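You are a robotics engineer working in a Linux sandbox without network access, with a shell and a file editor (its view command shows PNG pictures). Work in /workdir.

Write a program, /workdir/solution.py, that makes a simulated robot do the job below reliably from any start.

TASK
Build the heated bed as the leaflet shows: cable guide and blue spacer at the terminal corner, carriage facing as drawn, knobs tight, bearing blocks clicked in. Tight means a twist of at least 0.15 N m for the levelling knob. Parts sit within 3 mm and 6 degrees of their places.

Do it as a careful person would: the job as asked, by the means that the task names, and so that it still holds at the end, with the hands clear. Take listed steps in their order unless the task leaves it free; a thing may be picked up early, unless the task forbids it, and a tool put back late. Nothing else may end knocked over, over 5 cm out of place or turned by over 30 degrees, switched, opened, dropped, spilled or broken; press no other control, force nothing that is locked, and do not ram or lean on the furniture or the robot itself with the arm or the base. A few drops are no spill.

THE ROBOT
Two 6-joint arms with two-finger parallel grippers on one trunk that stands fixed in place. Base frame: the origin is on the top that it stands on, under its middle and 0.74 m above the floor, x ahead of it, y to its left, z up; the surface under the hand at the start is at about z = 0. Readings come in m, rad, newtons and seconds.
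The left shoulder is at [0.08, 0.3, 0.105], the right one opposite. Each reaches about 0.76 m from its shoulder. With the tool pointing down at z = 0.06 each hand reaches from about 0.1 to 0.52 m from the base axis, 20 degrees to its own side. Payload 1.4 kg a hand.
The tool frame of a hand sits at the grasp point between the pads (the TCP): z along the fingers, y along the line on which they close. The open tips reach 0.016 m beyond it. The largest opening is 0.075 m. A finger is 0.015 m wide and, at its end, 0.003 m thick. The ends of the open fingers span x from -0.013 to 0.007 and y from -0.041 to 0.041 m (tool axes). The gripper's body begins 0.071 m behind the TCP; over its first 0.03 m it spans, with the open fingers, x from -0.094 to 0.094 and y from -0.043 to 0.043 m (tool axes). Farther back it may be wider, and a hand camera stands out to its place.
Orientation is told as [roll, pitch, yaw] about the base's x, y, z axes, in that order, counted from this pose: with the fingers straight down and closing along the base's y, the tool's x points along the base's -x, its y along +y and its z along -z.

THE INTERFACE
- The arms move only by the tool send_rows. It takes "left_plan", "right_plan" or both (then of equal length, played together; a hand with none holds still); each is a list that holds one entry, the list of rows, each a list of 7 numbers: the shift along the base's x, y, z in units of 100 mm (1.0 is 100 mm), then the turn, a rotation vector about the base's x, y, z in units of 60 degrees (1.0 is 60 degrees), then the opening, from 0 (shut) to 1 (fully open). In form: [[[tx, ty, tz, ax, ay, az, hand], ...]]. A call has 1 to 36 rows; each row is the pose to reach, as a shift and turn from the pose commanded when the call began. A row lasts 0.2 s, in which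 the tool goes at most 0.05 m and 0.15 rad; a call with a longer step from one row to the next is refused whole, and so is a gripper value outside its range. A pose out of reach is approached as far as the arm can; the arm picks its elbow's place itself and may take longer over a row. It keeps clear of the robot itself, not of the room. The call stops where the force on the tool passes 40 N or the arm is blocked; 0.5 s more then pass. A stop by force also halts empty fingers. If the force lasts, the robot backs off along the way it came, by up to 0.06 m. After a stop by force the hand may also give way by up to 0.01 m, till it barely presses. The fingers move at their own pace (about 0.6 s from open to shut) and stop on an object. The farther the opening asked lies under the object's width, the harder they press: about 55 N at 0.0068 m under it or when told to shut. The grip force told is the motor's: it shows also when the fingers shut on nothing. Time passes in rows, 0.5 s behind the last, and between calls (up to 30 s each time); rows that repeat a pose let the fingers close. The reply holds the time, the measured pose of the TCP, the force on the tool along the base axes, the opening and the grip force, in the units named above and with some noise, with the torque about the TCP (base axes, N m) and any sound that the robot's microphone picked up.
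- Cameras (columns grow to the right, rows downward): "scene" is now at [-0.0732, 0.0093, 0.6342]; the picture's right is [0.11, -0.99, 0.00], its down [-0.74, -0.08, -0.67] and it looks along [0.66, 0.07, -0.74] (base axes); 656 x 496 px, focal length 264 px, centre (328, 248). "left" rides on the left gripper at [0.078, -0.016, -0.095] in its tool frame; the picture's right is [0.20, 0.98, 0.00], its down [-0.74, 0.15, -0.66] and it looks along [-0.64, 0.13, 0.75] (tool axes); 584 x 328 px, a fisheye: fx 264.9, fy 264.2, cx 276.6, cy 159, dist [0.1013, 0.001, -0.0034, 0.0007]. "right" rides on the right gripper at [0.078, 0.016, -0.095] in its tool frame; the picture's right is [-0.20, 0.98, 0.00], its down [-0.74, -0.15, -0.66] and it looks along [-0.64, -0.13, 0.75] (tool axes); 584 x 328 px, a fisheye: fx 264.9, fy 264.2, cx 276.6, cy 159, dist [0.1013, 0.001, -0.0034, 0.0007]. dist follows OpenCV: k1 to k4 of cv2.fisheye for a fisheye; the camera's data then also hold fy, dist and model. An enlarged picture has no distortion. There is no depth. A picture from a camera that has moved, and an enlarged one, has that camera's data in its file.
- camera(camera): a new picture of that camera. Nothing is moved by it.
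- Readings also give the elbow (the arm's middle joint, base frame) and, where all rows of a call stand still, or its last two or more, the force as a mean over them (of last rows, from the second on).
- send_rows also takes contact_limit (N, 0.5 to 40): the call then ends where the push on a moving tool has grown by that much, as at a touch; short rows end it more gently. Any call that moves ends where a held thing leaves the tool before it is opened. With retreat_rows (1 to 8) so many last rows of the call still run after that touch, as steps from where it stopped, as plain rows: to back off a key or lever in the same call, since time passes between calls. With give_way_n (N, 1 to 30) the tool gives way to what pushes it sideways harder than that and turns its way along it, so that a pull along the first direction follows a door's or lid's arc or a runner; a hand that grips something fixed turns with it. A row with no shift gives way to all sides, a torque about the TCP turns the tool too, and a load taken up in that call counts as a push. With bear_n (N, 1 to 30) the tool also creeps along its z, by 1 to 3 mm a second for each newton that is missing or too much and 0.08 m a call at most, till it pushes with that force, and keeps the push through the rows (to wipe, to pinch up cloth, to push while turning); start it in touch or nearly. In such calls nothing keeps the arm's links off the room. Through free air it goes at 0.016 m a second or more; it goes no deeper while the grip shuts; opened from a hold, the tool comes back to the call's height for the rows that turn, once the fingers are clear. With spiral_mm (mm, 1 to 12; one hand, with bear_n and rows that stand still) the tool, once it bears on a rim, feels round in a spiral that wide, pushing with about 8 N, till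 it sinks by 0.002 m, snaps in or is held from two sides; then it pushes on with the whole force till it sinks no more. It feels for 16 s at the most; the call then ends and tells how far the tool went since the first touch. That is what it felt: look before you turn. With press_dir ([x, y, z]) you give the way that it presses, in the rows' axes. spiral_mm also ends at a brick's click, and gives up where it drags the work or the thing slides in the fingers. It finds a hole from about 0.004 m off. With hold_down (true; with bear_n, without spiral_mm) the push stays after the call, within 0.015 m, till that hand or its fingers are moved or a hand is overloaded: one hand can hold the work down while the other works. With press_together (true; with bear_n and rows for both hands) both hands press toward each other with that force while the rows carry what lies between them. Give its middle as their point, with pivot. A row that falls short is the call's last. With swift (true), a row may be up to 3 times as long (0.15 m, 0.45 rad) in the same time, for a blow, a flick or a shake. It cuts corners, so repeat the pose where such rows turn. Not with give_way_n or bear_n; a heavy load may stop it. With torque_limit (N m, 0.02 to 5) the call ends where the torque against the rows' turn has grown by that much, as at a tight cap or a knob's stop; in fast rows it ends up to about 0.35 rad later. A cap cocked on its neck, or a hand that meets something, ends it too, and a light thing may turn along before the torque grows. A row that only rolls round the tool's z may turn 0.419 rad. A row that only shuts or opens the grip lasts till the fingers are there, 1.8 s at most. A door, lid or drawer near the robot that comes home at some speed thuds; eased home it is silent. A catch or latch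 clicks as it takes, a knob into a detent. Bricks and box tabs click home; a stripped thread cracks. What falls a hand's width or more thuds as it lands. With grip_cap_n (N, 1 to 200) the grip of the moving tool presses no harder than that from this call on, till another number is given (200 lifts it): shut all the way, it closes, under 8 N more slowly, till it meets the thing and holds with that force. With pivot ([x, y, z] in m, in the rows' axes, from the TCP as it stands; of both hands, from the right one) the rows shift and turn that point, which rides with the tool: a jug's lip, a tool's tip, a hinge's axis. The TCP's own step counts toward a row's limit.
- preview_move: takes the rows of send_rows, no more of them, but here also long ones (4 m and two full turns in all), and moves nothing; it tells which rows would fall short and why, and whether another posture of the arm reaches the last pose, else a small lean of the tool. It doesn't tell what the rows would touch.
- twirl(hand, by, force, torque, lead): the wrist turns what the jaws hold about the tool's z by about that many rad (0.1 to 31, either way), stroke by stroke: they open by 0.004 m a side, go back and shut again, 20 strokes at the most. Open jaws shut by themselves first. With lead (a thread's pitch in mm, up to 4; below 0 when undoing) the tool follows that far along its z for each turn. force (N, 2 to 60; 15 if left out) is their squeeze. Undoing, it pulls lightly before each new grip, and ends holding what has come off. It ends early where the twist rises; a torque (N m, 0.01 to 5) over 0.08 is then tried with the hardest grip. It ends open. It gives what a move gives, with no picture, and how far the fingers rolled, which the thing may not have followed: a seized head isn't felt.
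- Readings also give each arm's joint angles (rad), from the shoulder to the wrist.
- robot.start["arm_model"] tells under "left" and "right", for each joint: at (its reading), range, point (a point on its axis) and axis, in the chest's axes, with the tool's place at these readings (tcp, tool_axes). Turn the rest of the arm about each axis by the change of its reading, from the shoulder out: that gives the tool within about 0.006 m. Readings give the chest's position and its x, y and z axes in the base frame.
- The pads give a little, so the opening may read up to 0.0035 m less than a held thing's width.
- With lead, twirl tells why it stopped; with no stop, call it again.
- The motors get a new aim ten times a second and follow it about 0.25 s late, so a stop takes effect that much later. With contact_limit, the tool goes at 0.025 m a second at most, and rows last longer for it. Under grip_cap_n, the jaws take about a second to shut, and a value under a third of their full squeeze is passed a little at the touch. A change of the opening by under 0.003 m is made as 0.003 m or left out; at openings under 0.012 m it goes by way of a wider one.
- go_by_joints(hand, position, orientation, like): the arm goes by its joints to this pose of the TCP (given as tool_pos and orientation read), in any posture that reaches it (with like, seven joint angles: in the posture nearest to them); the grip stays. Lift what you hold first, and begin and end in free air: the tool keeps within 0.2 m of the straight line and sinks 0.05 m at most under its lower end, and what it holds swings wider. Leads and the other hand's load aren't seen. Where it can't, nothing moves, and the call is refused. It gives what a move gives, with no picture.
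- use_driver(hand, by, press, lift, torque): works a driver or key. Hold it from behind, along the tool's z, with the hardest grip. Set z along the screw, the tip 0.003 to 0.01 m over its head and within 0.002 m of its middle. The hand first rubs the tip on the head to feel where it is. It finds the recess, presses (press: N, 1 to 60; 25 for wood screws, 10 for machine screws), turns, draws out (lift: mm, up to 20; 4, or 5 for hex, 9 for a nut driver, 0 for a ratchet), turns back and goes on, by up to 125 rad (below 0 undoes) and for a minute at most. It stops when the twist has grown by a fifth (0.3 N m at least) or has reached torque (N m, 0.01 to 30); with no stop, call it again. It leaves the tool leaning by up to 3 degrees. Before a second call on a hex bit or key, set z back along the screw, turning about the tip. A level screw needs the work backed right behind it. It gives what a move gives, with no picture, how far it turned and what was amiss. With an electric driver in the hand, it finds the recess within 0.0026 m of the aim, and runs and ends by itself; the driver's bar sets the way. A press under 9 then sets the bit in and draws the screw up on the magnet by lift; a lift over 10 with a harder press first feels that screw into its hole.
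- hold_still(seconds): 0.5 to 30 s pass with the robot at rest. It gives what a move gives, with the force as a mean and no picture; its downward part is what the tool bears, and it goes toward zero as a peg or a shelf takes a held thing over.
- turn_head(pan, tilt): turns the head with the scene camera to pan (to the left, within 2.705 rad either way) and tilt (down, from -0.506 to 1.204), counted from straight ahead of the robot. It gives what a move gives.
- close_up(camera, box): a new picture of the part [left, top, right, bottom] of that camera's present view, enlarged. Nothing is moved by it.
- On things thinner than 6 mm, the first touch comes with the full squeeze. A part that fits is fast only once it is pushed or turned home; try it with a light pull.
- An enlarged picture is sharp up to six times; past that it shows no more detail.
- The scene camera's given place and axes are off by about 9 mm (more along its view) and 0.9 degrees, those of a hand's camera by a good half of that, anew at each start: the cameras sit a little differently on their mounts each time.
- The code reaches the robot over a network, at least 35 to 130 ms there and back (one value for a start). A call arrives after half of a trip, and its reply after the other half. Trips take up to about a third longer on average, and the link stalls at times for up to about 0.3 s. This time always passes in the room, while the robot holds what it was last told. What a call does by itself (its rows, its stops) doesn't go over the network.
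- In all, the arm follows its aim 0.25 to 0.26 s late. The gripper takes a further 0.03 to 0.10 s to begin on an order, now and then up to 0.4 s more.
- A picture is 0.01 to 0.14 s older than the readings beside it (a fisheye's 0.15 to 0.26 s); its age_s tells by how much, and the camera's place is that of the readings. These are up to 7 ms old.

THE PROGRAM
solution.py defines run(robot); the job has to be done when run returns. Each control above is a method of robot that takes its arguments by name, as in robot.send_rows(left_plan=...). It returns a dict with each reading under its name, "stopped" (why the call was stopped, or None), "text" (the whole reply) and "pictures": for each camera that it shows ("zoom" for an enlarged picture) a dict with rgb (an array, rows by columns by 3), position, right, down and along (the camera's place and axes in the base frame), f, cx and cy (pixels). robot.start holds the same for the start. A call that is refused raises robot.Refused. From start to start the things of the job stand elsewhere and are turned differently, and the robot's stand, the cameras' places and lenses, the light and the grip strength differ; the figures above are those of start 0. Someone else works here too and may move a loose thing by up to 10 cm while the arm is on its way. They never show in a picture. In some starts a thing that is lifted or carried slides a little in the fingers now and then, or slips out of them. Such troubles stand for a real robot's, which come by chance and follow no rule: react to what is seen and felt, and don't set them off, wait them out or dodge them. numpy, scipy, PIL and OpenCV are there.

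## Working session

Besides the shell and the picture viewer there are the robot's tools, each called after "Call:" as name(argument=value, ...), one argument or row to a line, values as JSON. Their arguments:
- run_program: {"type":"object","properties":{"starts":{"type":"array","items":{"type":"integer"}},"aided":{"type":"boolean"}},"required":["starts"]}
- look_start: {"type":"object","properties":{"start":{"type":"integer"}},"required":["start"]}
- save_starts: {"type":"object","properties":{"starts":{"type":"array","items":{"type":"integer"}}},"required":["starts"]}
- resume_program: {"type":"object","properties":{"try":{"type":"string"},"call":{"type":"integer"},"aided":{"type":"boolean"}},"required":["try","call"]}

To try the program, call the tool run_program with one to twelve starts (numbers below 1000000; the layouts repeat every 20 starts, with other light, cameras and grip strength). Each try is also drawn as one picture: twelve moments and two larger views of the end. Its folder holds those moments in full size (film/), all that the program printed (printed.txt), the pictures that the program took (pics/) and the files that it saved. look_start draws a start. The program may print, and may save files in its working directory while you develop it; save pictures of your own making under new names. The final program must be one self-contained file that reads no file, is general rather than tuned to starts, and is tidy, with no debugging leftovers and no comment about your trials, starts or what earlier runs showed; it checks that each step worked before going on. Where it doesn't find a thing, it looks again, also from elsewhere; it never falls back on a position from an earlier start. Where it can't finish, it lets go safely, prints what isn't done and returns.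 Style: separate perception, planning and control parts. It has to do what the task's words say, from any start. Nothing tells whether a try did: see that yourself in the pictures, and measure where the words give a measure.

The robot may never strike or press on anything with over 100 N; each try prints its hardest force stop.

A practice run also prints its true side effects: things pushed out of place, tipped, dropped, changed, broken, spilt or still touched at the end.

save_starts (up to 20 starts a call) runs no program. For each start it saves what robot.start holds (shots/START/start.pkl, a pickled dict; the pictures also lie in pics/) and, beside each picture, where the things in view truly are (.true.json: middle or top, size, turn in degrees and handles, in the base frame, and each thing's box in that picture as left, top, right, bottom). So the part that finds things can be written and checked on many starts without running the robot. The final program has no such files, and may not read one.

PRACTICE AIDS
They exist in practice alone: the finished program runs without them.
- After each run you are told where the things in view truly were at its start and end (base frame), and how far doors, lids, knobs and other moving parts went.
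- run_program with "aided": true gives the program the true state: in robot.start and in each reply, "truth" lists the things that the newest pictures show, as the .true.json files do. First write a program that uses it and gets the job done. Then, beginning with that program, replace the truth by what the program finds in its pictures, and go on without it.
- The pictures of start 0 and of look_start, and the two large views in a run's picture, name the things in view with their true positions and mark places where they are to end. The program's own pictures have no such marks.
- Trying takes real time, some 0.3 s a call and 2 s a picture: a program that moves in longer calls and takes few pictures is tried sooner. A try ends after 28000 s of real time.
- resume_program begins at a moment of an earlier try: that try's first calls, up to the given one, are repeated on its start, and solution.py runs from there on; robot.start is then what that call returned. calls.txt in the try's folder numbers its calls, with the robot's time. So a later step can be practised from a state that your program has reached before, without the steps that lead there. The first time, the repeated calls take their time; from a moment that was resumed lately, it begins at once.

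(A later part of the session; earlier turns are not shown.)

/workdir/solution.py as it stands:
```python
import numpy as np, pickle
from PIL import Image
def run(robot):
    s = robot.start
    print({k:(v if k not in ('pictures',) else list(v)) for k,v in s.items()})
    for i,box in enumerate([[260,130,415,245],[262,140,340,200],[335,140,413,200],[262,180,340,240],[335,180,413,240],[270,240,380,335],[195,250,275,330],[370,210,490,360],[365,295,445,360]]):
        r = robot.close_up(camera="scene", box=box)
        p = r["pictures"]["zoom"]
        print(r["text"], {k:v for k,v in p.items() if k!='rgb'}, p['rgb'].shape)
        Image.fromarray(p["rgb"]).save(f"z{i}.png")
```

View /workdir/runs/002_start0/z0.png

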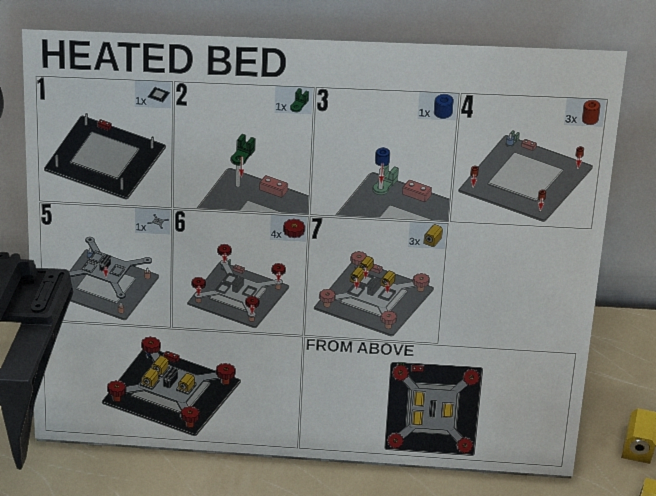

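View /workdir/runs/002_start0/z1.png

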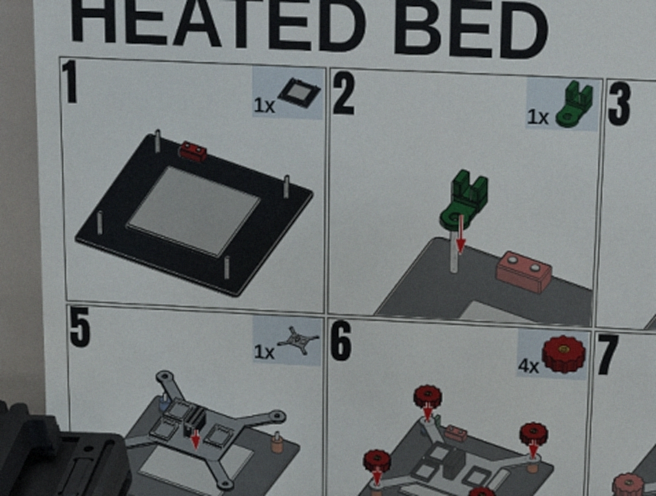

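View /workdir/runs/002_start0/z2.png

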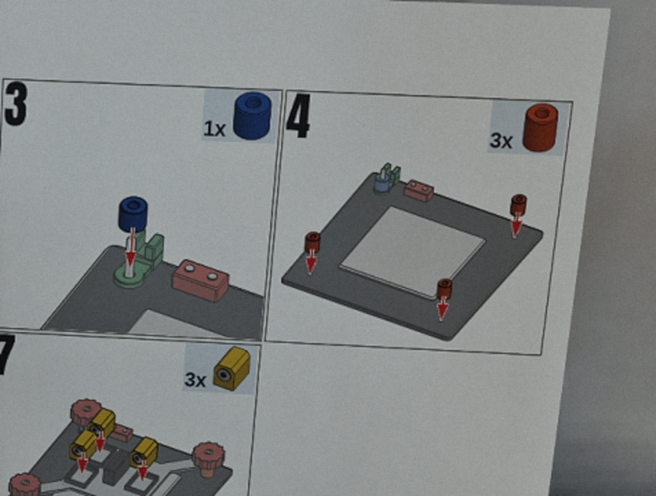

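View /workdir/runs/002_start0/z3.png

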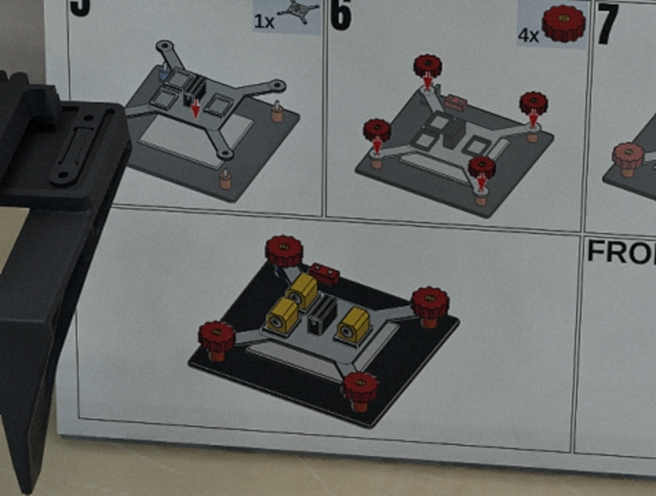

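View /workdir/runs/002_start0/z4.png

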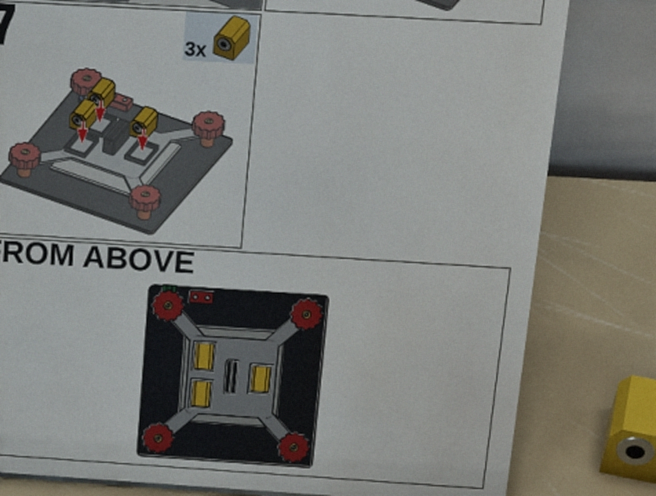

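View /workdir/runs/002_start0/z5.png

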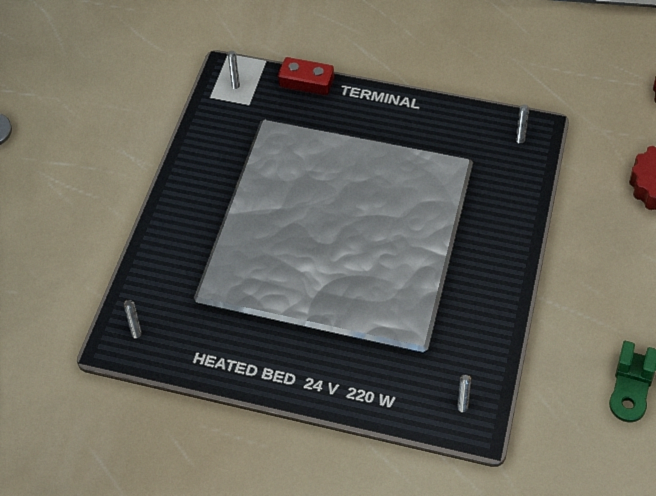

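View /workdir/runs/002_start0/z6.png

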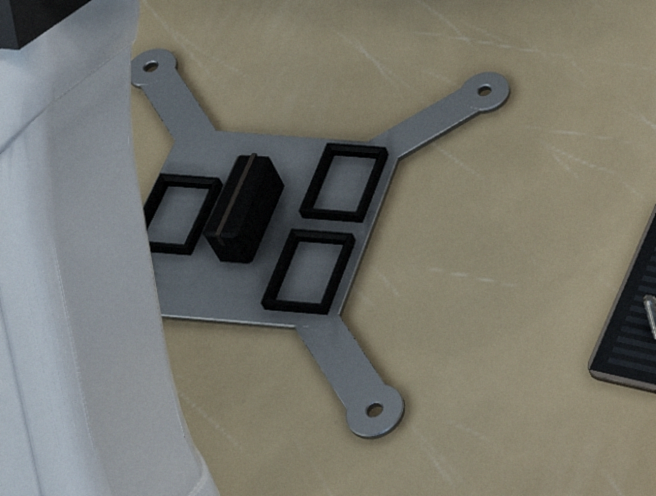

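View /workdir/runs/002_start0/z7.png

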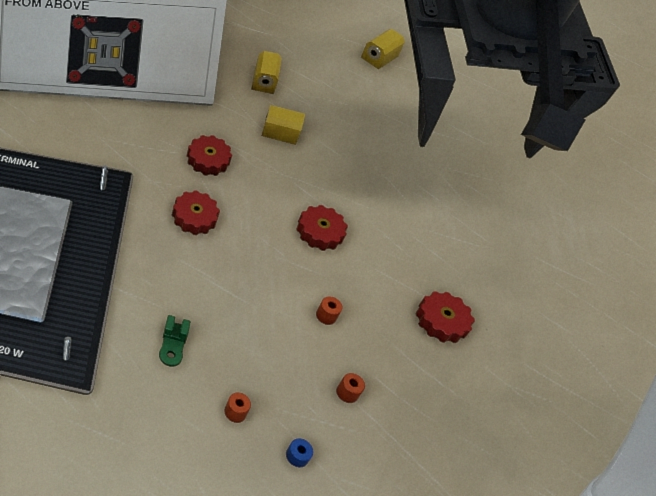

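View /workdir/runs/002_start0/z8.png

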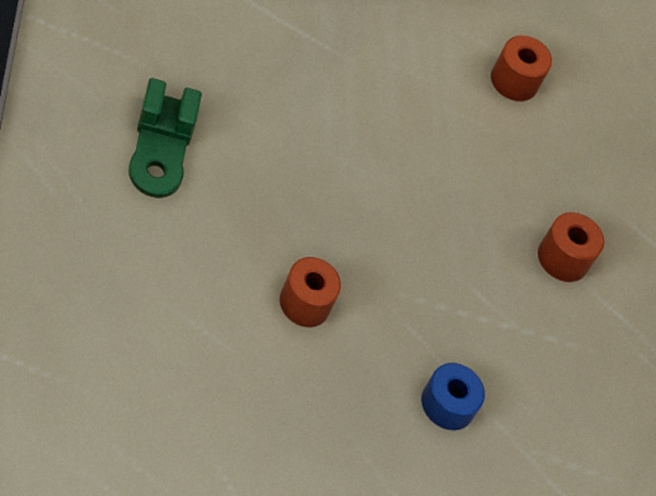

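View /workdir/runs/002_start0/film.png

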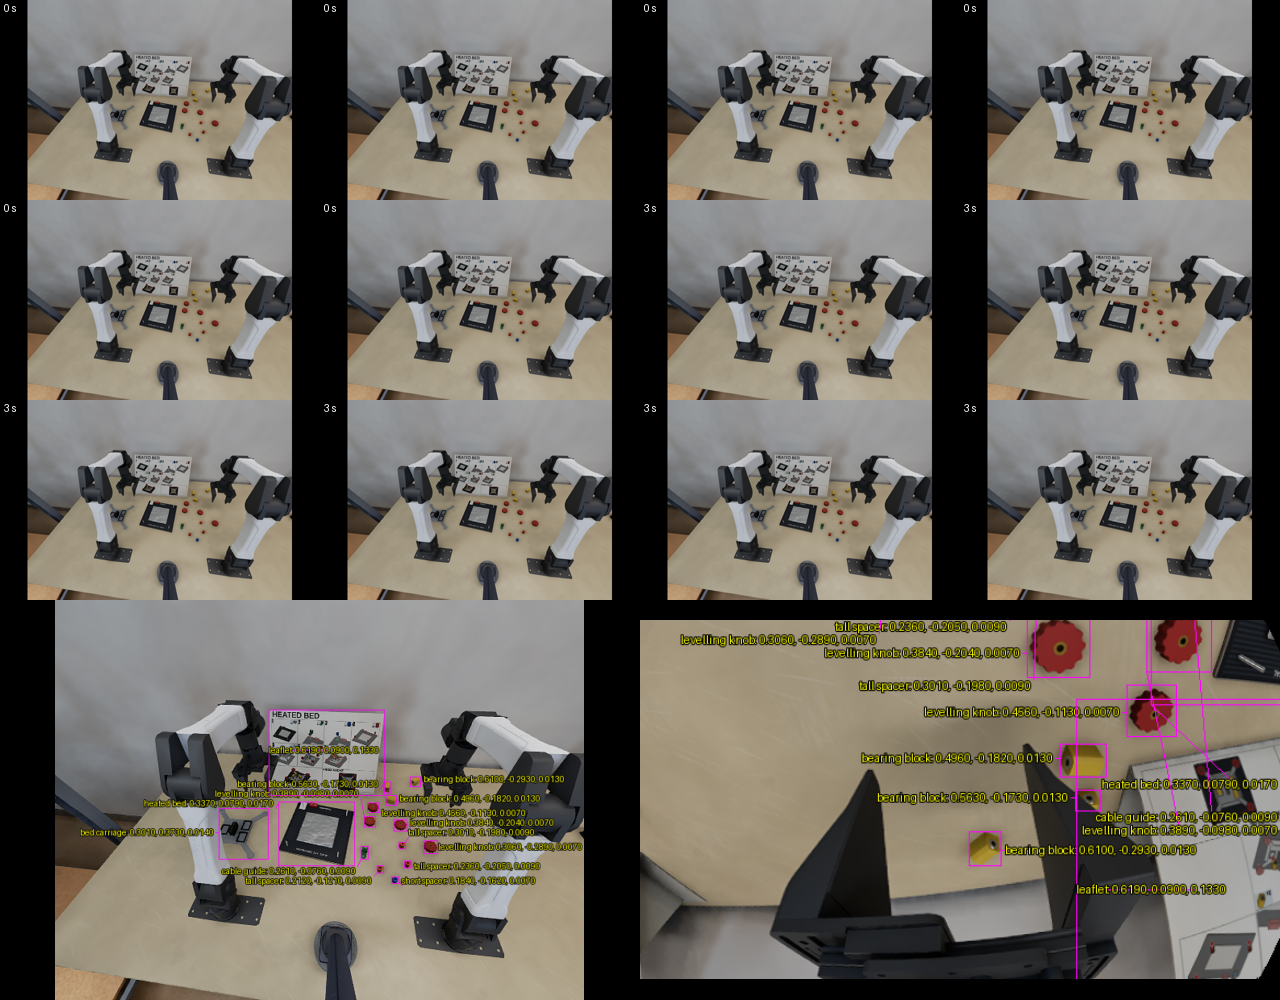

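```bash
cd /workdir; python3 - <<'EOF'
import json,pickle,numpy as np
from PIL import Image
ims=[]
for s in range(20):
    t=json.load(open(f'shots/{s}/pics/000_scene.true.json'))['things']
    st=pickle.load(open(f'shots/{s}/start.pkl','rb'))
    print(s, st['head pan, tilt'], st['pictures']['scene']['position'], st['pictures']['scene']['f'], st['pictures']['scene']['rgb'].shape, st['pictures']['left']['f'], st['left_tool_pos'], st['right_tool_pos'])
    print('   ', '; '.join(f"{x['name'].split()[-1] if 'spacer' not in x['name'] else x['name'].split()[0]} {x['centre'][0]:.3f},{x['centre'][1]:.3f},{x['yaw']:.0f}" for x in t))
    print('   ', set((x['name'],tuple(x['size'])) for x in t) if s<3 else '')
    ims.append(st['pictures']['scene']['rgb'])
for k in range(0,20,4):
    Image.fromarray(np.vstack([np.hstack(ims[k:k+2]),np.hstack(ims[k+2:k+4])])).save(f'pics/all{k//4}.png')
EOF
```

```text
0 [0.106, 0.84] [-0.0732  0.0093  0.6342] 263.5 (496, 656, 3) 264.9 [0.3986, 0.2944, 0.1254] [0.3974, -0.2953, 0.1247]
    bed 0.337,0.079,-98; guide 0.261,-0.076,-102; short 0.184,-0.162,-26; tall 0.236,-0.205,34; tall 0.212,-0.121,-67; tall 0.301,-0.198,10; carriage 0.301,0.373,91; knob 0.306,-0.289,-72; knob 0.456,-0.113,-100; knob 0.389,-0.098,-151; knob 0.384,-0.204,29; block 0.496,-0.182,165; block 0.563,-0.173,79; block 0.610,-0.293,43; leaflet 0.619,0.090,-90
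    {('levelling knob', (0.04, 0.04, 0.013)), ('cable guide', (0.018, 0.035, 0.017)), ('short spacer', (0.016, 0.015, 0.014)), ('heated bed', (0.22, 0.22, 0.034)), ('bed carriage', (0.194, 0.194, 0.028)), ('bearing block', (0.022, 0.032, 0.026)), ('tall spacer', (0.016, 0.015, 0.018)), ('leaflet', (0.42, 0.193, 0.265))}
1 [0.087, 0.962] [-0.081   0.007   0.6241] 312.1 (496, 656, 3) 264.9 [0.3986, 0.2942, 0.1162] [0.3981, -0.2948, 0.1211]
    bed 0.351,0.042,-91; guide 0.174,-0.060,131; short 0.171,-0.299,139; tall 0.239,-0.185,155; tall 0.283,-0.135,61; tall 0.287,-0.188,-64; carriage 0.304,0.348,169; knob 0.341,-0.371,-175; knob 0.454,-0.109,75; knob 0.339,-0.168,5; knob 0.529,-0.302,-161; block 0.535,-0.092,-96; block 0.446,-0.276,-70; block 0.541,-0.213,153; leaflet 0.671,0.056,-89
    {('levelling knob', (0.04, 0.04, 0.013)), ('cable guide', (0.018, 0.035, 0.017)), ('short spacer', (0.016, 0.015, 0.014)), ('heated bed', (0.22, 0.22, 0.034)), ('bed carriage', (0.194, 0.194, 0.028)), ('bearing block', (0.022, 0.032, 0.026)), ('tall spacer', (0.016, 0.015, 0.018)), ('leaflet', (0.42, 0.193, 0.265))}
2 [0.353, 0.974] [-0.0863  0.0271  0.6231] 249.0 (496, 656, 3) 264.9 [0.3964, 0.2946, 0.1148] [0.3976, -0.2946, 0.1205]
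    bed 0.296,0.192,-99; guide 0.162,-0.014,137; short 0.116,-0.110,-58; tall 0.205,-0.108,39; tall 0.224,-0.069,105; tall 0.170,-0.067,162; carriage 0.261,0.529,138; knob 0.296,-0.262,-8; knob 0.275,0.020,-179; knob 0.376,-0.134,-96; knob 0.347,-0.072,-102; block 0.368,0.010,39; block 0.546,-0.092,-94; block 0.474,-0.121,95; leaflet 0.578,0.179,-86
    {('levelling knob', (0.04, 0.04, 0.013)), ('cable guide', (0.018, 0.035, 0.017)), ('short spacer', (0.016, 0.015, 0.014)), ('heated bed', (0.22, 0.22, 0.034)), ('bed carriage', (0.194, 0.194, 0.028)), ('bearing block', (0.022, 0.032, 0.026)), ('tall spacer', (0.016, 0.015, 0.018)), ('leaflet', (0.42, 0.193, 0.265))}
3 [0.052, 0.941] [-0.0794  0.0042  0.6257] 340.6 (496, 656, 3) 264.9 [0.3979, 0.2942, 0.1251] [0.3941, -0.2948, 0.1265]
    bed 0.280,0.037,-107; guide 0.238,-0.213,117; short 0.243,-0.335,-148; tall 0.151,-0.205,132; tall 0.333,-0.155,-63; tall 0.144,-0.162,30; carriage 0.267,0.334,72; knob 0.251,-0.452,-79; knob 0.326,-0.235,4; knob 0.390,-0.240,38; knob 0.312,-0.326,-102; block 0.462,-0.207,-112; block 0.486,-0.319,-14; block 0.555,-0.288,76; leaflet 0.591,0.066,-89
    
4 [-0.08, 0.972] [-0.0818 -0.0062  0.6231] 334.9 (496, 656, 3) 264.9 [0.3978, 0.2951, 0.1167] [0.3979, -0.2951, 0.1225]
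    bed 0.287,-0.074,76; guide 0.275,-0.271,-108; short 0.326,-0.543,58; tall 0.247,-0.385,117; tall 0.344,-0.308,-70; tall 0.365,-0.346,-19; carriage 0.375,0.284,47; knob 0.312,-0.431,25; knob 0.462,-0.251,-115; knob 0.427,-0.322,115; block 0.475,-0.166,54; block 0.537,-0.237,-77; block 0.494,-0.346,-99; leaflet 0.654,0.013,-86
    
5 [0.312, 1.143] [-0.0978  0.0201  0.6109] 251.6 (496, 656, 3) 264.9 [0.3988, 0.2944, 0.1102] [0.398, -0.2946, 0.1209]
    bed 0.315,0.146,-17; guide 0.240,-0.089,-10; short 0.170,-0.185,-30; tall 0.224,-0.017,-47; tall 0.353,-0.018,55; tall 0.335,-0.120,3; carriage 0.227,0.484,-99; knob 0.366,-0.255,138; knob 0.450,-0.056,132; knob 0.418,-0.125,-91; knob 0.297,-0.178,-117; block 0.537,-0.070,84; block 0.529,-0.188,-159; block 0.512,-0.135,137; leaflet 0.630,0.197,-81
    
6 [0.157, 1.127] [-0.0941  0.0103  0.6119] 278.1 (496, 656, 3) 264.9 [0.399, 0.2952, 0.1163] [0.3988, -0.2953, 0.1208]
    bed 0.351,0.022,-6; guide 0.263,-0.214,-114; short 0.340,-0.367,-54; tall 0.053,-0.157,-105; tall 0.184,-0.093,-92; tall 0.345,-0.210,-91; carriage 0.242,0.346,-98; knob 0.386,-0.430,-94; knob 0.380,-0.146,-79; knob 0.271,-0.141,-76; knob 0.474,-0.300,-66; block 0.441,-0.165,-110; block 0.445,-0.217,-22; block 0.479,-0.367,-74; leaflet 0.603,-0.003,-92
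    
7 [0.131, 1.124] [-0.0935  0.0088  0.6121] 272.0 (496, 656, 3) 264.9 [0.3974, 0.2951, 0.1225] [0.3955, -0.2942, 0.1279]
    bed 0.296,0.052,-88; guide 0.276,-0.111,55; tall 0.247,-0.196,-38; tall 0.290,-0.176,-109; tall 0.166,-0.202,-53; carriage 0.416,0.381,128; knob 0.235,-0.402,72; knob 0.472,-0.077,36; knob 0.450,-0.235,43; knob 0.364,-0.279,-25; block 0.473,-0.158,-30; block 0.456,-0.301,76; block 0.608,-0.283,-4; leaflet 0.628,0.014,-88
    
8 [-0.012, 1.063] [-0.0882 -0.0008  0.6164] 268.9 (496, 656, 3) 264.9 [0.3992, 0.2947, 0.1142] [0.3981, -0.2947, 0.1208]
    bed 0.301,0.032,-101; guide 0.054,-0.106,101; short 0.074,-0.433,-4; tall 0.138,-0.188,-53; tall 0.295,-0.125,-28; tall 0.283,-0.199,-19; carriage 0.247,0.317,25; knob 0.329,-0.463,11; knob 0.402,-0.177,-22; knob 0.214,-0.161,108; knob 0.451,-0.344,-72; block 0.524,-0.184,41; block 0.516,-0.291,172; block 0.288,-0.323,-67; leaflet 0.590,0.094,-80
    
9 [0.047, 0.871] [-0.0748  0.0041  0.6314] 249.5 (496, 656, 3) 264.9 [0.3987, 0.295, 0.1177] [0.3958, -0.2949, 0.1228]
    bed 0.386,0.050,-80; guide 0.354,-0.176,-21; short 0.254,-0.258,-115; tall 0.184,-0.229,-9; tall 0.441,-0.118,100; tall 0.329,-0.284,69; carriage 0.333,0.353,-91; knob 0.318,-0.390,-171; knob 0.425,-0.171,-34; knob 0.404,-0.263,50; knob 0.420,-0.334,-173; block 0.621,-0.143,-174; block 0.507,-0.236,171; block 0.475,-0.409,-65; leaflet 0.644,0.110,-95
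    
10 [0.223, 0.833] [-0.0746  0.0195  0.6348] 279.8 (496, 656, 3) 264.9 [0.3958, 0.2946, 0.1144] [0.4005, -0.2946, 0.1199]
    bed 0.385,0.072,-80; guide 0.259,-0.091,-74; short 0.237,-0.237,178; tall 0.277,-0.246,-99; tall 0.402,-0.087,15; tall 0.349,-0.104,-140; carriage 0.331,0.381,-64; knob 0.216,-0.306,-40; knob 0.394,-0.168,-8; knob 0.465,-0.196,25; knob 0.360,-0.312,-48; block 0.471,-0.117,93; block 0.638,-0.231,103; block 0.507,-0.289,175; leaflet 0.669,0.040,-90
    
11 [-0.059, 1.021] [-0.0852 -0.0044  0.6194] 290.4 (496, 656, 3) 264.9 [0.3983, 0.2949, 0.1159] [0.3984, -0.2948, 0.121]
    bed 0.325,-0.080,-89; guide 0.179,-0.198,-160; short 0.209,-0.418,0; tall 0.330,-0.355,-164; tall 0.244,-0.233,-164; tall 0.181,-0.289,20; carriage 0.310,0.223,30; knob 0.479,-0.215,-96; knob 0.420,-0.253,-93; knob 0.345,-0.412,-25; block 0.451,-0.312,-160; block 0.457,-0.395,-96; block 0.634,-0.323,151; leaflet 0.619,-0.060,-90
    
12 [0.422, 0.958] [-0.0874  0.0326  0.6243] 293.5 (496, 656, 3) 264.9 [0.3979, 0.2944, 0.1159] [0.3979, -0.2948, 0.1209]
    bed 0.393,0.185,23; guide 0.206,-0.037,-127; short 0.144,-0.197,107; tall 0.120,-0.069,120; tall 0.266,-0.009,60; tall 0.438,-0.161,-102; carriage 0.256,0.502,165; knob 0.333,-0.189,-90; knob 0.422,-0.039,69; knob 0.330,-0.078,-116; knob 0.414,-0.232,-171; block 0.509,-0.050,85; block 0.520,-0.095,-76; block 0.515,-0.148,-67; leaflet 0.654,0.093,-91
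    
13 [0.086, 0.969] [-0.0815  0.0067  0.6234] 339.4 (496, 656, 3) 264.9 [0.3918, 0.2948, 0.1175] [0.3989, -0.2955, 0.1205]
    bed 0.327,0.045,-89; guide 0.274,-0.178,-3; short 0.310,-0.350,-15; tall 0.326,-0.213,119; tall 0.379,-0.164,-54; tall 0.453,-0.183,-149; carriage 0.403,0.350,-165; knob 0.197,-0.140,-1; knob 0.440,-0.128,146; knob 0.349,-0.274,-107; knob 0.404,-0.341,-126; block 0.514,-0.091,-127; block 0.535,-0.217,21; block 0.589,-0.321,165; leaflet 0.658,0.031,-90
    
14 [0.136, 0.92] [-0.0786  0.0112  0.6274] 286.3 (496, 656, 3) 264.9 [0.3974, 0.2938, 0.1156] [0.3983, -0.2947, 0.1211]
    bed 0.333,0.039,-16; guide 0.312,-0.164,113; short 0.131,-0.265,-172; tall 0.113,-0.088,-93; tall 0.415,-0.150,-59; tall 0.219,-0.284,22; carriage 0.269,0.340,23; knob 0.310,-0.349,-16; knob 0.513,-0.049,-3; knob 0.375,-0.262,-95; knob 0.462,-0.422,98; block 0.617,-0.171,-42; block 0.574,-0.275,155; block 0.525,-0.352,-30; leaflet 0.648,0.094,-90
    
15 [0.15, 1.005] [-0.0847  0.0114  0.6207] 326.7 (496, 656, 3) 264.9 [0.3969, 0.2941, 0.1153] [0.3979, -0.2946, 0.1204]
    bed 0.403,0.115,80; guide 0.236,-0.090,0; short 0.382,-0.298,146; tall 0.156,-0.202,39; tall 0.348,-0.152,172; tall 0.373,-0.074,-81; carriage 0.359,0.406,165; knob 0.449,-0.362,-74; knob 0.494,-0.113,-92; knob 0.383,-0.220,57; knob 0.440,-0.293,-83; block 0.437,-0.088,14; block 0.471,-0.200,-48; block 0.559,-0.300,123; leaflet 0.670,0.064,-90
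    
16 [0.138, 1.009] [-0.0848  0.0104  0.6203] 333.7 (496, 656, 3) 264.9 [0.3984, 0.2945, 0.1163] [0.3985, -0.2952, 0.1217]
    bed 0.339,0.087,-169; guide 0.188,-0.143,84; short 0.366,-0.364,-125; tall 0.204,-0.236,149; tall 0.226,-0.089,-113; tall 0.384,-0.275,-10; carriage 0.268,0.349,85; knob 0.278,-0.323,-94; knob 0.368,-0.083,-6; knob 0.357,-0.179,-8; knob 0.259,-0.249,133; block 0.446,-0.132,167; block 0.485,-0.212,122; block 0.500,-0.299,-22; leaflet 0.583,0.052,-89
    
17 [0.284, 0.894] [-0.0795  0.0236  0.6296] 306.0 (496, 656, 3) 264.9 [0.3978, 0.2945, 0.116] [0.3992, -0.2954, 0.1209]
    bed 0.309,0.154,-95; guide 0.255,-0.124,159; short 0.183,-0.145,-90; tall 0.172,-0.085,147; tall 0.204,-0.046,64; tall 0.330,-0.166,-29; carriage 0.289,0.467,53; knob 0.318,-0.238,154; knob 0.368,-0.019,-79; knob 0.429,-0.131,-89; knob 0.391,-0.194,-109; block 0.474,0.005,-169; block 0.461,-0.060,-15; block 0.562,-0.209,164; leaflet 0.607,0.171,-88
    
18 [0.218, 1.014] [-0.0862  0.0164  0.62  ] 319.8 (496, 656, 3) 264.9 [0.3977, 0.2946, 0.1141] [0.4015, -0.2948, 0.1203]
    bed 0.408,0.068,86; guide 0.212,-0.018,59; short 0.351,-0.204,22; tall 0.139,-0.115,-129; tall 0.442,-0.104,165; tall 0.206,-0.140,-89; carriage 0.299,0.389,121; knob 0.354,-0.315,-64; knob 0.429,-0.182,-87; knob 0.433,-0.245,0; knob 0.564,-0.301,91; block 0.522,-0.108,-6; block 0.518,-0.217,-105; block 0.619,-0.229,-179; leaflet 0.667,0.032,-90
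    
19 [-0.049, 1.035] [-0.0862 -0.0036  0.6184] 261.8 (496, 656, 3) 264.9 [0.3938, 0.2946, 0.1153] [0.4005, -0.2943, 0.1197]
    bed 0.289,0.024,-7; guide 0.072,-0.052,-114; short 0.193,-0.424,-162; tall 0.167,-0.210,164; tall 0.355,-0.146,-88; tall 0.209,-0.131,-129; carriage 0.349,0.334,40; knob 0.230,-0.303,176; knob 0.379,-0.204,-90; knob 0.274,-0.157,-90; knob 0.473,-0.338,-77; block 0.468,-0.147,-56; block 0.447,-0.271,-120; block 0.530,-0.297,-26; leaflet 0.608,-0.031,-88
    
```

View /workdir/pics/all0.png

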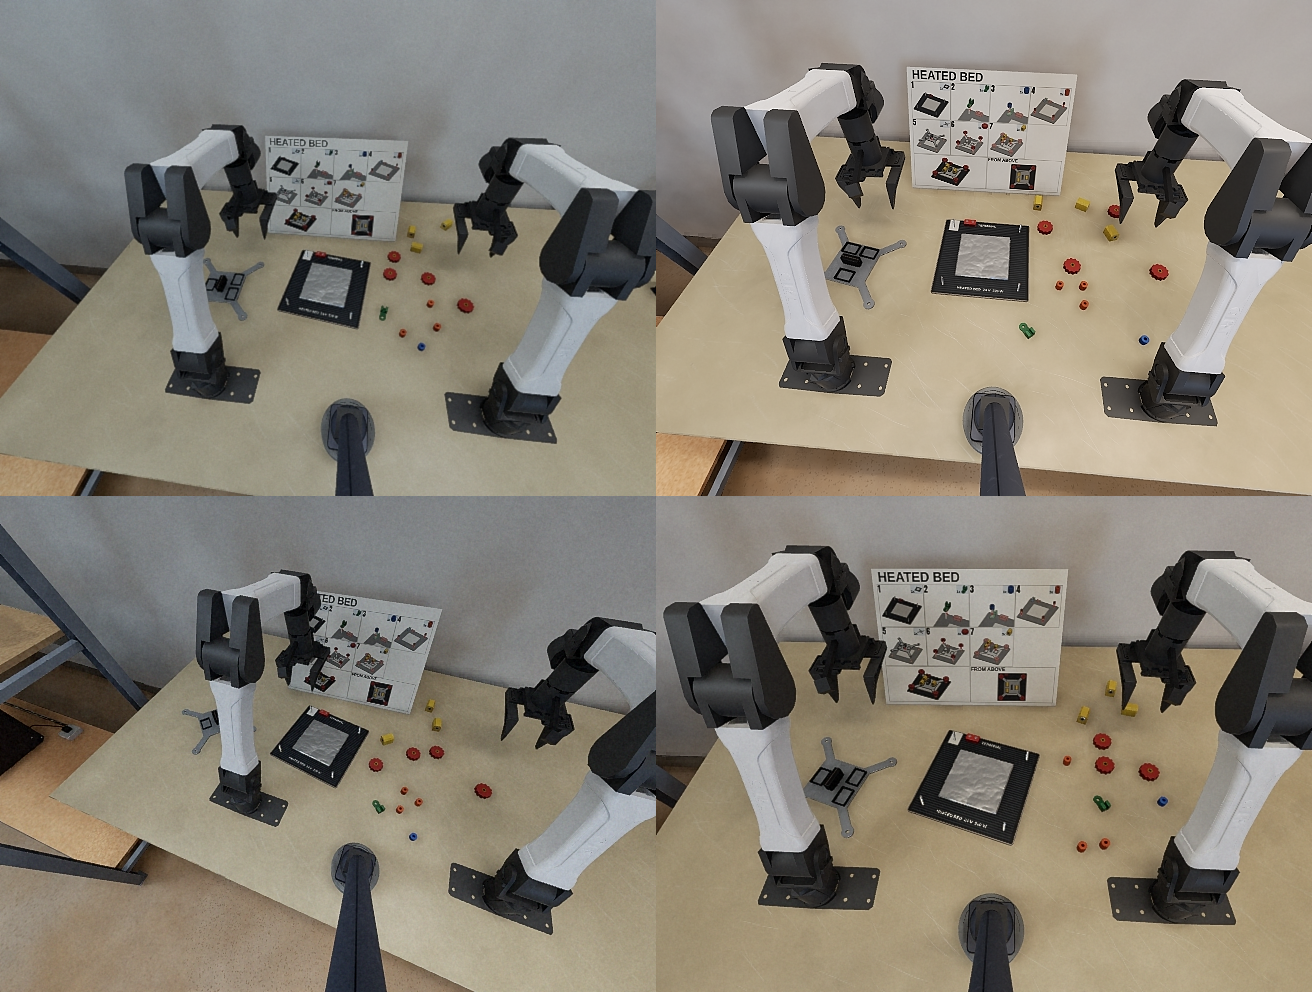

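View /workdir/pics/all1.png

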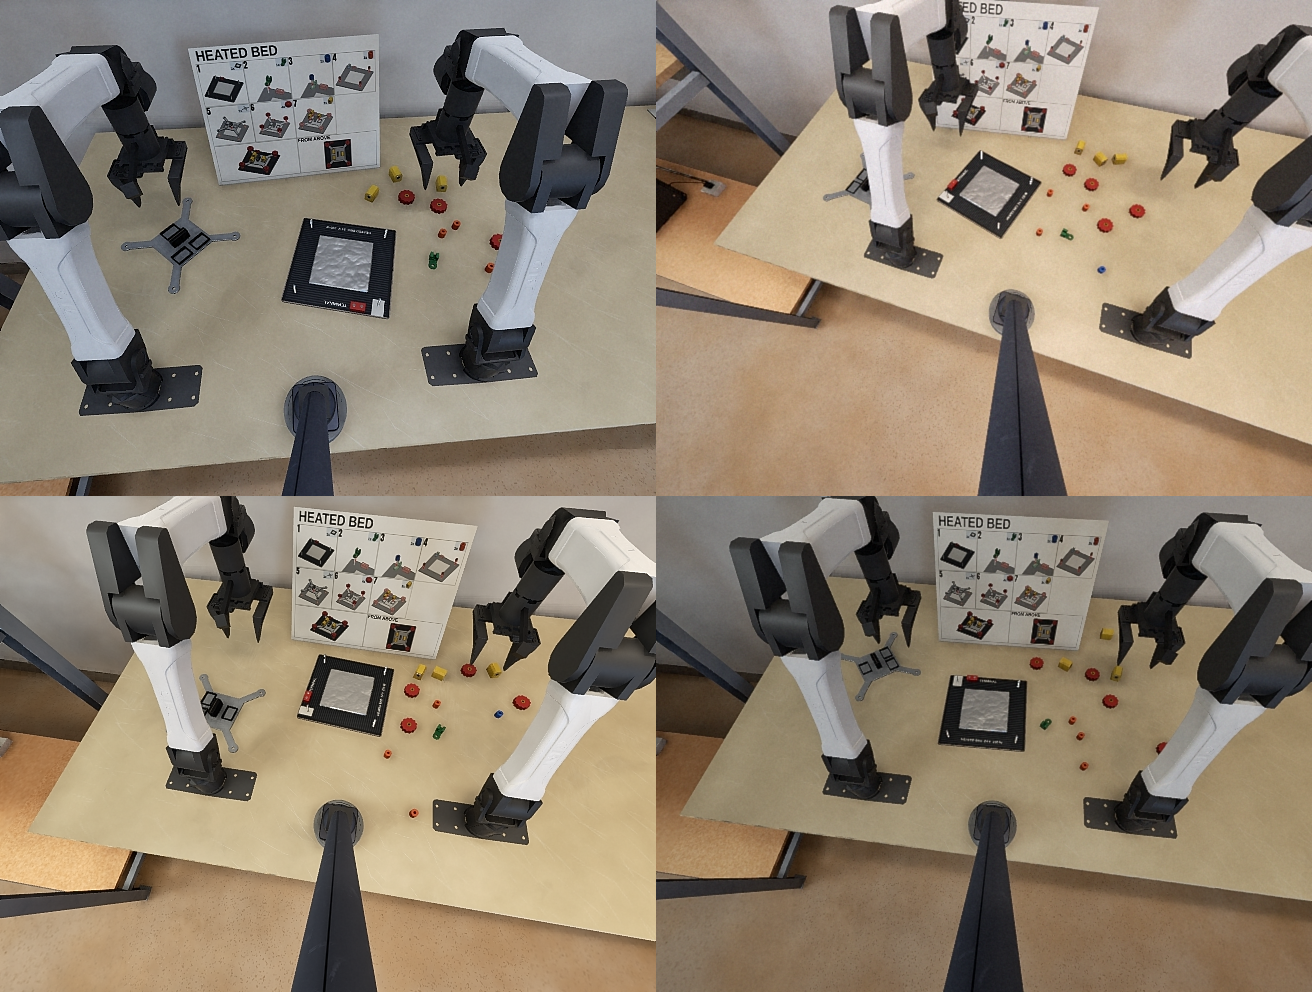

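```bash
mkdir -p /workdir/dev; cd /workdir; cat > dev/kin.py <<'EOF'
import numpy as np, pickle, json
from scipy.spatial.transform import Rotation as Ro
from scipy.optimize import least_squares
R0=np.diag([-1.,1,-1])
class Arm:
    def __init__(s,m,chest):
        idx=[0,1,3,4,5,6]
        s.at=np.array(m['at'])[idx]; s.rng=np.array(m['range'])[idx]
        s.pt=np.array(m['point'])[idx]+chest; s.ax=np.array(m['axis'])[idx]; s.ax/=np.linalg.norm(s.ax,axis=1)[:,None]
        s.tcp=np.array(m['tcp'])+chest; s.R=np.array(m['tool_axes']).T
    def fk(s,q):
        p=s.tcp.copy();R=s.R.copy()
        for i in range(5,-1,-1):
            M=Ro.from_rotvec(s.ax[i]*(q[i]-s.at[i])).as_matrix()
            p=M@(p-s.pt[i])+s.pt[i];R=M@R
        return p,R
    def ik(s,p,R,q0=None):
        q0=s.at if q0 is None else q0
        def f(q):
            a,B=s.fk(q); return np.r_[a-p,0.2*Ro.from_matrix(B@R.T).as_rotvec()]
        r=least_squares(f,np.clip(q0,s.rng[:,0]+1e-3,s.rng[:,1]-1e-3),bounds=(s.rng[:,0],s.rng[:,1]))
        return r.x,np.linalg.norm(r.fun)
EOF
python3 - <<'EOF'
import sys; sys.path.insert(0,'dev')
from kin import *
st=pickle.load(open('shots/0/start.pkl','rb'))
print(st.keys())
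A={h:Arm(st['arm_model'][h],np.array(st['chest position'])) for h in('left','right')}
a=A['right']
for z in (0.015,0.04,0.07,0.1,0.15):
  for tilt in (0,10,20,30):
    out=[]
    for yaw in (0,45,90,110):
        R=Ro.from_euler('y',-tilt,degrees=True).as_matrix()@Ro.from_euler('z',yaw,degrees=True).as_matrix()@R0
        ok=[r for r in np.arange(0.05,0.7,0.01) if a.ik(np.array([0.06+r,-0.3,z]),R)[1]<5e-4]
        out.append((round(ok[0],2),round(ok[-1],2)) if ok else None)
    print(z,tilt,[(float(o[0]),float(o[1])) if o else None for o in out])
for s in range(20):
    t=json.load(open(f'shots/{s}/pics/000_scene.true.json'))['things']
    b=t[0];c=np.array(b['centre'][:2]);y=np.radians(b['yaw'])
    M=np.array([[np.cos(y),-np.sin(y)],[np.sin(y),np.cos(y)]])
    P=[c+M@np.array(v)*0.085 for v in((-1,1),(1,1),(1,-1),(-1,-1))]
    d=lambda p:(np.hypot(p[0]-.06,p[1]-.3),np.hypot(p[0]-.06,p[1]+.3))
    print(s,' | '.join('L%.3f R%.3f'%d(p) for p in P),' centre L%.3f R%.3f'%d(c), ' worst %.3f'%max(min(d(p)) for p in P))
EOF
```

```text
dict_keys(['stopped', 'text', 'time', 'left_tool_pos', 'left_orientation', 'left_contact_force', 'left_ft_torque', 'left_gripper_width', 'left_finger_force', 'left_joint angles', 'left_elbow', 'right_tool_pos', 'right_orientation', 'right_contact_force', 'right_ft_torque', 'right_gripper_width', 'right_finger_force', 'right_joint angles', 'right_elbow', 'chest position', 'chest axes', 'head pan, tilt', 'pictures', 'arm_model'])
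0.015 0 [(0.05, 0.46), (0.05, 0.48), (0.05, 0.51), (0.05, 0.52)]
0.015 10 [(0.05, 0.51), (0.05, 0.52), (0.05, 0.55), (0.05, 0.57)]
0.015 20 [(0.05, 0.55), (0.05, 0.56), (0.05, 0.59), (0.05, 0.61)]
0.015 30 [(0.06, 0.59), (0.05, 0.61), (0.05, 0.64), (0.05, 0.65)]
0.04 0 [(0.05, 0.45), (0.05, 0.46), (0.05, 0.49), (0.05, 0.51)]
0.04 10 [(0.05, 0.5), (0.05, 0.51), (0.05, 0.54), (0.05, 0.56)]
0.04 20 [(0.05, 0.54), (0.05, 0.55), (0.05, 0.59), (0.05, 0.6)]
0.04 30 [(0.05, 0.59), (0.06, 0.6), (0.05, 0.63), (0.05, 0.65)]
0.07 0 [(0.05, 0.43), (0.05, 0.45), (0.05, 0.48), (0.05, 0.49)]
0.07 10 [(0.05, 0.49), (0.05, 0.5), (0.05, 0.53), (0.06, 0.55)]
0.07 20 [(0.05, 0.53), (0.05, 0.54), (0.06, 0.58), (0.08, 0.59)]
0.07 30 [(0.05, 0.58), (0.07, 0.59), (0.08, 0.62), (0.1, 0.64)]
0.1 0 [(0.05, 0.41), (0.05, 0.42), (0.07, 0.45), (0.08, 0.47)]
0.1 10 [(0.05, 0.47), (0.05, 0.48), (0.07, 0.51), (0.08, 0.53)]
0.1 20 [(0.05, 0.52), (0.05, 0.53), (0.08, 0.56), (0.09, 0.58)]
0.1 30 [(0.05, 0.56), (0.07, 0.58), (0.09, 0.61), (0.11, 0.62)]
0.15 0 [(0.1, 0.34), (0.11, 0.35), (0.14, 0.38), (0.16, 0.4)]
0.15 10 [(0.08, 0.43), (0.09, 0.44), (0.11, 0.47), (0.12, 0.49)]
0.15 20 [(0.06, 0.49), (0.08, 0.5), (0.1, 0.54), (0.11, 0.55)]
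0.15 30 [(0.05, 0.53), (0.08, 0.55), (0.11, 0.58), (0.12, 0.6)]
0 L0.402 R0.586 | L0.472 R0.450 | L0.345 R0.356 | L0.240 R0.517  centre L0.354 R0.469  worst 0.450
1 L0.416 R0.569 | L0.509 R0.453 | L0.398 R0.330 | L0.269 R0.476  centre L0.389 R0.449  worst 0.453
2 L0.335 R0.654 | L0.369 R0.500 | L0.226 R0.444 | L0.166 R0.612  centre L0.260 R0.546  worst 0.369
3 L0.386 R0.511 | L0.461 R0.360 | L0.339 R0.303 | L0.227 R0.472  centre L0.343 R0.402  worst 0.386
4 L0.453 R0.206 | L0.317 R0.368 | L0.454 R0.438 | L0.558 R0.314  centre L0.437 R0.320  worst 0.438
5 L0.204 R0.587 | L0.374 R0.619 | L0.406 R0.461 | L0.258 R0.417  centre L0.298 R0.514  worst 0.406
6 L0.284 R0.468 | L0.434 R0.553 | L0.522 R0.432 | L0.405 R0.316  centre L0.402 R0.434  worst 0.434
7 L0.356 R0.543 | L0.462 R0.422 | L0.370 R0.306 | L0.222 R0.459  centre L0.342 R0.424  worst 0.422
8 L0.395 R0.525 | L0.480 R0.386 | L0.364 R0.300 | L0.242 R0.465  centre L0.360 R0.410  worst 0.395
9 L0.423 R0.598 | L0.531 R0.509 | L0.433 R0.360 | L0.291 R0.477  centre L0.411 R0.478  worst 0.509
10 L0.415 R0.614 | L0.517 R0.521 | L0.415 R0.375 | L0.277 R0.496  centre L0.397 R0.494  worst 0.517
11 L0.456 R0.464 | L0.582 R0.377 | L0.501 R0.225 | L0.346 R0.352  centre L0.463 R0.344  worst 0.456
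12 L0.232 R0.574 | L0.378 R0.706 | L0.472 R0.625 | L0.366 R0.472  centre L0.352 R0.588  worst 0.472
13 L0.389 R0.556 | L0.489 R0.440 | L0.388 R0.317 | L0.249 R0.465  centre L0.369 R0.436  worst 0.440
14 L0.265 R0.493 | L0.429 R0.548 | L0.494 R0.406 | L0.361 R0.327  centre L0.378 R0.435  worst 0.429
15 L0.353 R0.424 | L0.287 R0.582 | L0.456 R0.655 | L0.500 R0.520  centre L0.390 R0.538  worst 0.500
16 L0.471 R0.496 | L0.378 R0.357 | L0.231 R0.488 | L0.364 R0.597  centre L0.351 R0.477  worst 0.471
17 L0.348 R0.631 | L0.404 R0.487 | L0.273 R0.408 | L0.180 R0.572  centre L0.289 R0.518  worst 0.404
18 L0.404 R0.387 | L0.304 R0.532 | L0.465 R0.626 | L0.535 R0.509  centre L0.418 R0.506  worst 0.509
19 L0.239 R0.446 | L0.382 R0.513 | L0.479 R0.380 | L0.375 R0.284  centre L0.359 R0.397  worst 0.382
```

```bash
cd /workdir; cat > dev/base0.py <<'EOF'
import numpy as np, pickle, time
from PIL import Image
from scipy.spatial.transform import Rotation as Ro
R0=np.diag([-1.,1,-1])
def rot(rpy): return Ro.from_euler('xyz',rpy).as_matrix()@R0
def tool(yaw,tilt):
    return Ro.from_euler('z',yaw,degrees=True).as_matrix()@Ro.from_euler('y',-tilt,degrees=True).as_matrix()@R0
LOG=[]
class H:
    def __init__(s,robot,h):
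        s.r=robot;s.h=h;s.last=robot.start;s.open=1.0
        s.pc,s.Rc=s.pose()
    def pose(s):
        return np.array(s.last[s.h+'_tool_pos']),rot(s.last[s.h+'_orientation'])
    def go(s,p,R=None,op=None,step=0.03,astep=0.12,hold=0,tag='',**kw):
        R=s.Rc if R is None else R
        if op is not None: s.open=op
        d=np.array(p)-s.pc; w=Ro.from_matrix(R@s.Rc.T).as_rotvec()
        n=int(max(1,np.ceil(np.linalg.norm(d)/step),np.ceil(np.linalg.norm(w)/astep)))
        rows=[[*(d*k/n*10),*(w*k/n/np.radians(60)),s.open] for k in range(1,n+1)]
        rows+= [rows[-1]]*hold
        t=time.time()
        s.last=s.r.send_rows(**{s.h+'_plan':[[list(map(float,r)) for r in rows]]},**kw)
        s.pc=np.array(p,float);s.Rc=R
        q,Q=s.pose()
        print(tag,s.h,'t',s.last['time'],'err mm',np.round((q-s.pc)*1000,1),'deg',np.round(np.degrees(Ro.from_matrix(Q@R.T).as_rotvec()),1),'F',s.last[s.h+'_contact_force'],s.last['stopped'],'real %.1f'%(time.time()-t),list(s.last['pictures']))
        LOG.append((tag,{k:v for k,v in s.last.items() if k!='pictures'},s.pc.copy(),R.copy()))
        return s.last
def snap(robot,cam,name,box=None):
    t=time.time()
    r=robot.camera(camera=cam) if box is None else robot.close_up(camera=cam,box=box)
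    p=r['pictures'][cam if box is None else 'zoom']
    Image.fromarray(p['rgb']).save(name+'.png')
    pickle.dump((dict(p),{k:v for k,v in r.items() if k!='pictures'}),open(name+'.pkl','wb'))
    print('snap',name,'real %.1f'%(time.time()-t),p['rgb'].shape,p['f'],p['cx'],p['cy'],p['along'])
    return p
EOF
cat dev/base0.py > solution.py; cat >> solution.py <<'EOF'
def run(robot):
    r=H(robot,'right'); l=H(robot,'left')
    r.go([0.25,-0.12,0.10],tool(40,15),tag='a')
    print(r.last['text'])
    r.go([0.25,-0.12,0.05],tag='b')
    snap(robot,'right','a0')
    snap(robot,'right','a1',[200,40,380,140])
    snap(robot,'right','a2',[100,0,500,225])
    r.go([0.25,-0.12,0.10],tag='c')
    r.go([0.30,0.02,0.10],tool(50,15),tag='d')
    snap(robot,'right','b0')
    r.go([0.26,0.02,0.06],tool(50,15),op=0.2,tag='e',hold=3)
    snap(robot,'right','c0')
    snap(robot,'right','c1',[100,0,500,225])
    snap(robot,'scene','c2')
    p=r.pc.copy()
    for ax in range(3):
        for k in [1,2,3,4,5,6,5,4,3,2,1,0,-1,-2,-3,-2,-1,0]:
            d=np.zeros(3);d[ax]=k*0.001
            r.go(p+d,tag=f's{ax} {k}')
    pickle.dump(LOG,open('log.pkl','wb'))
EOF
```

```text
(no output)
```

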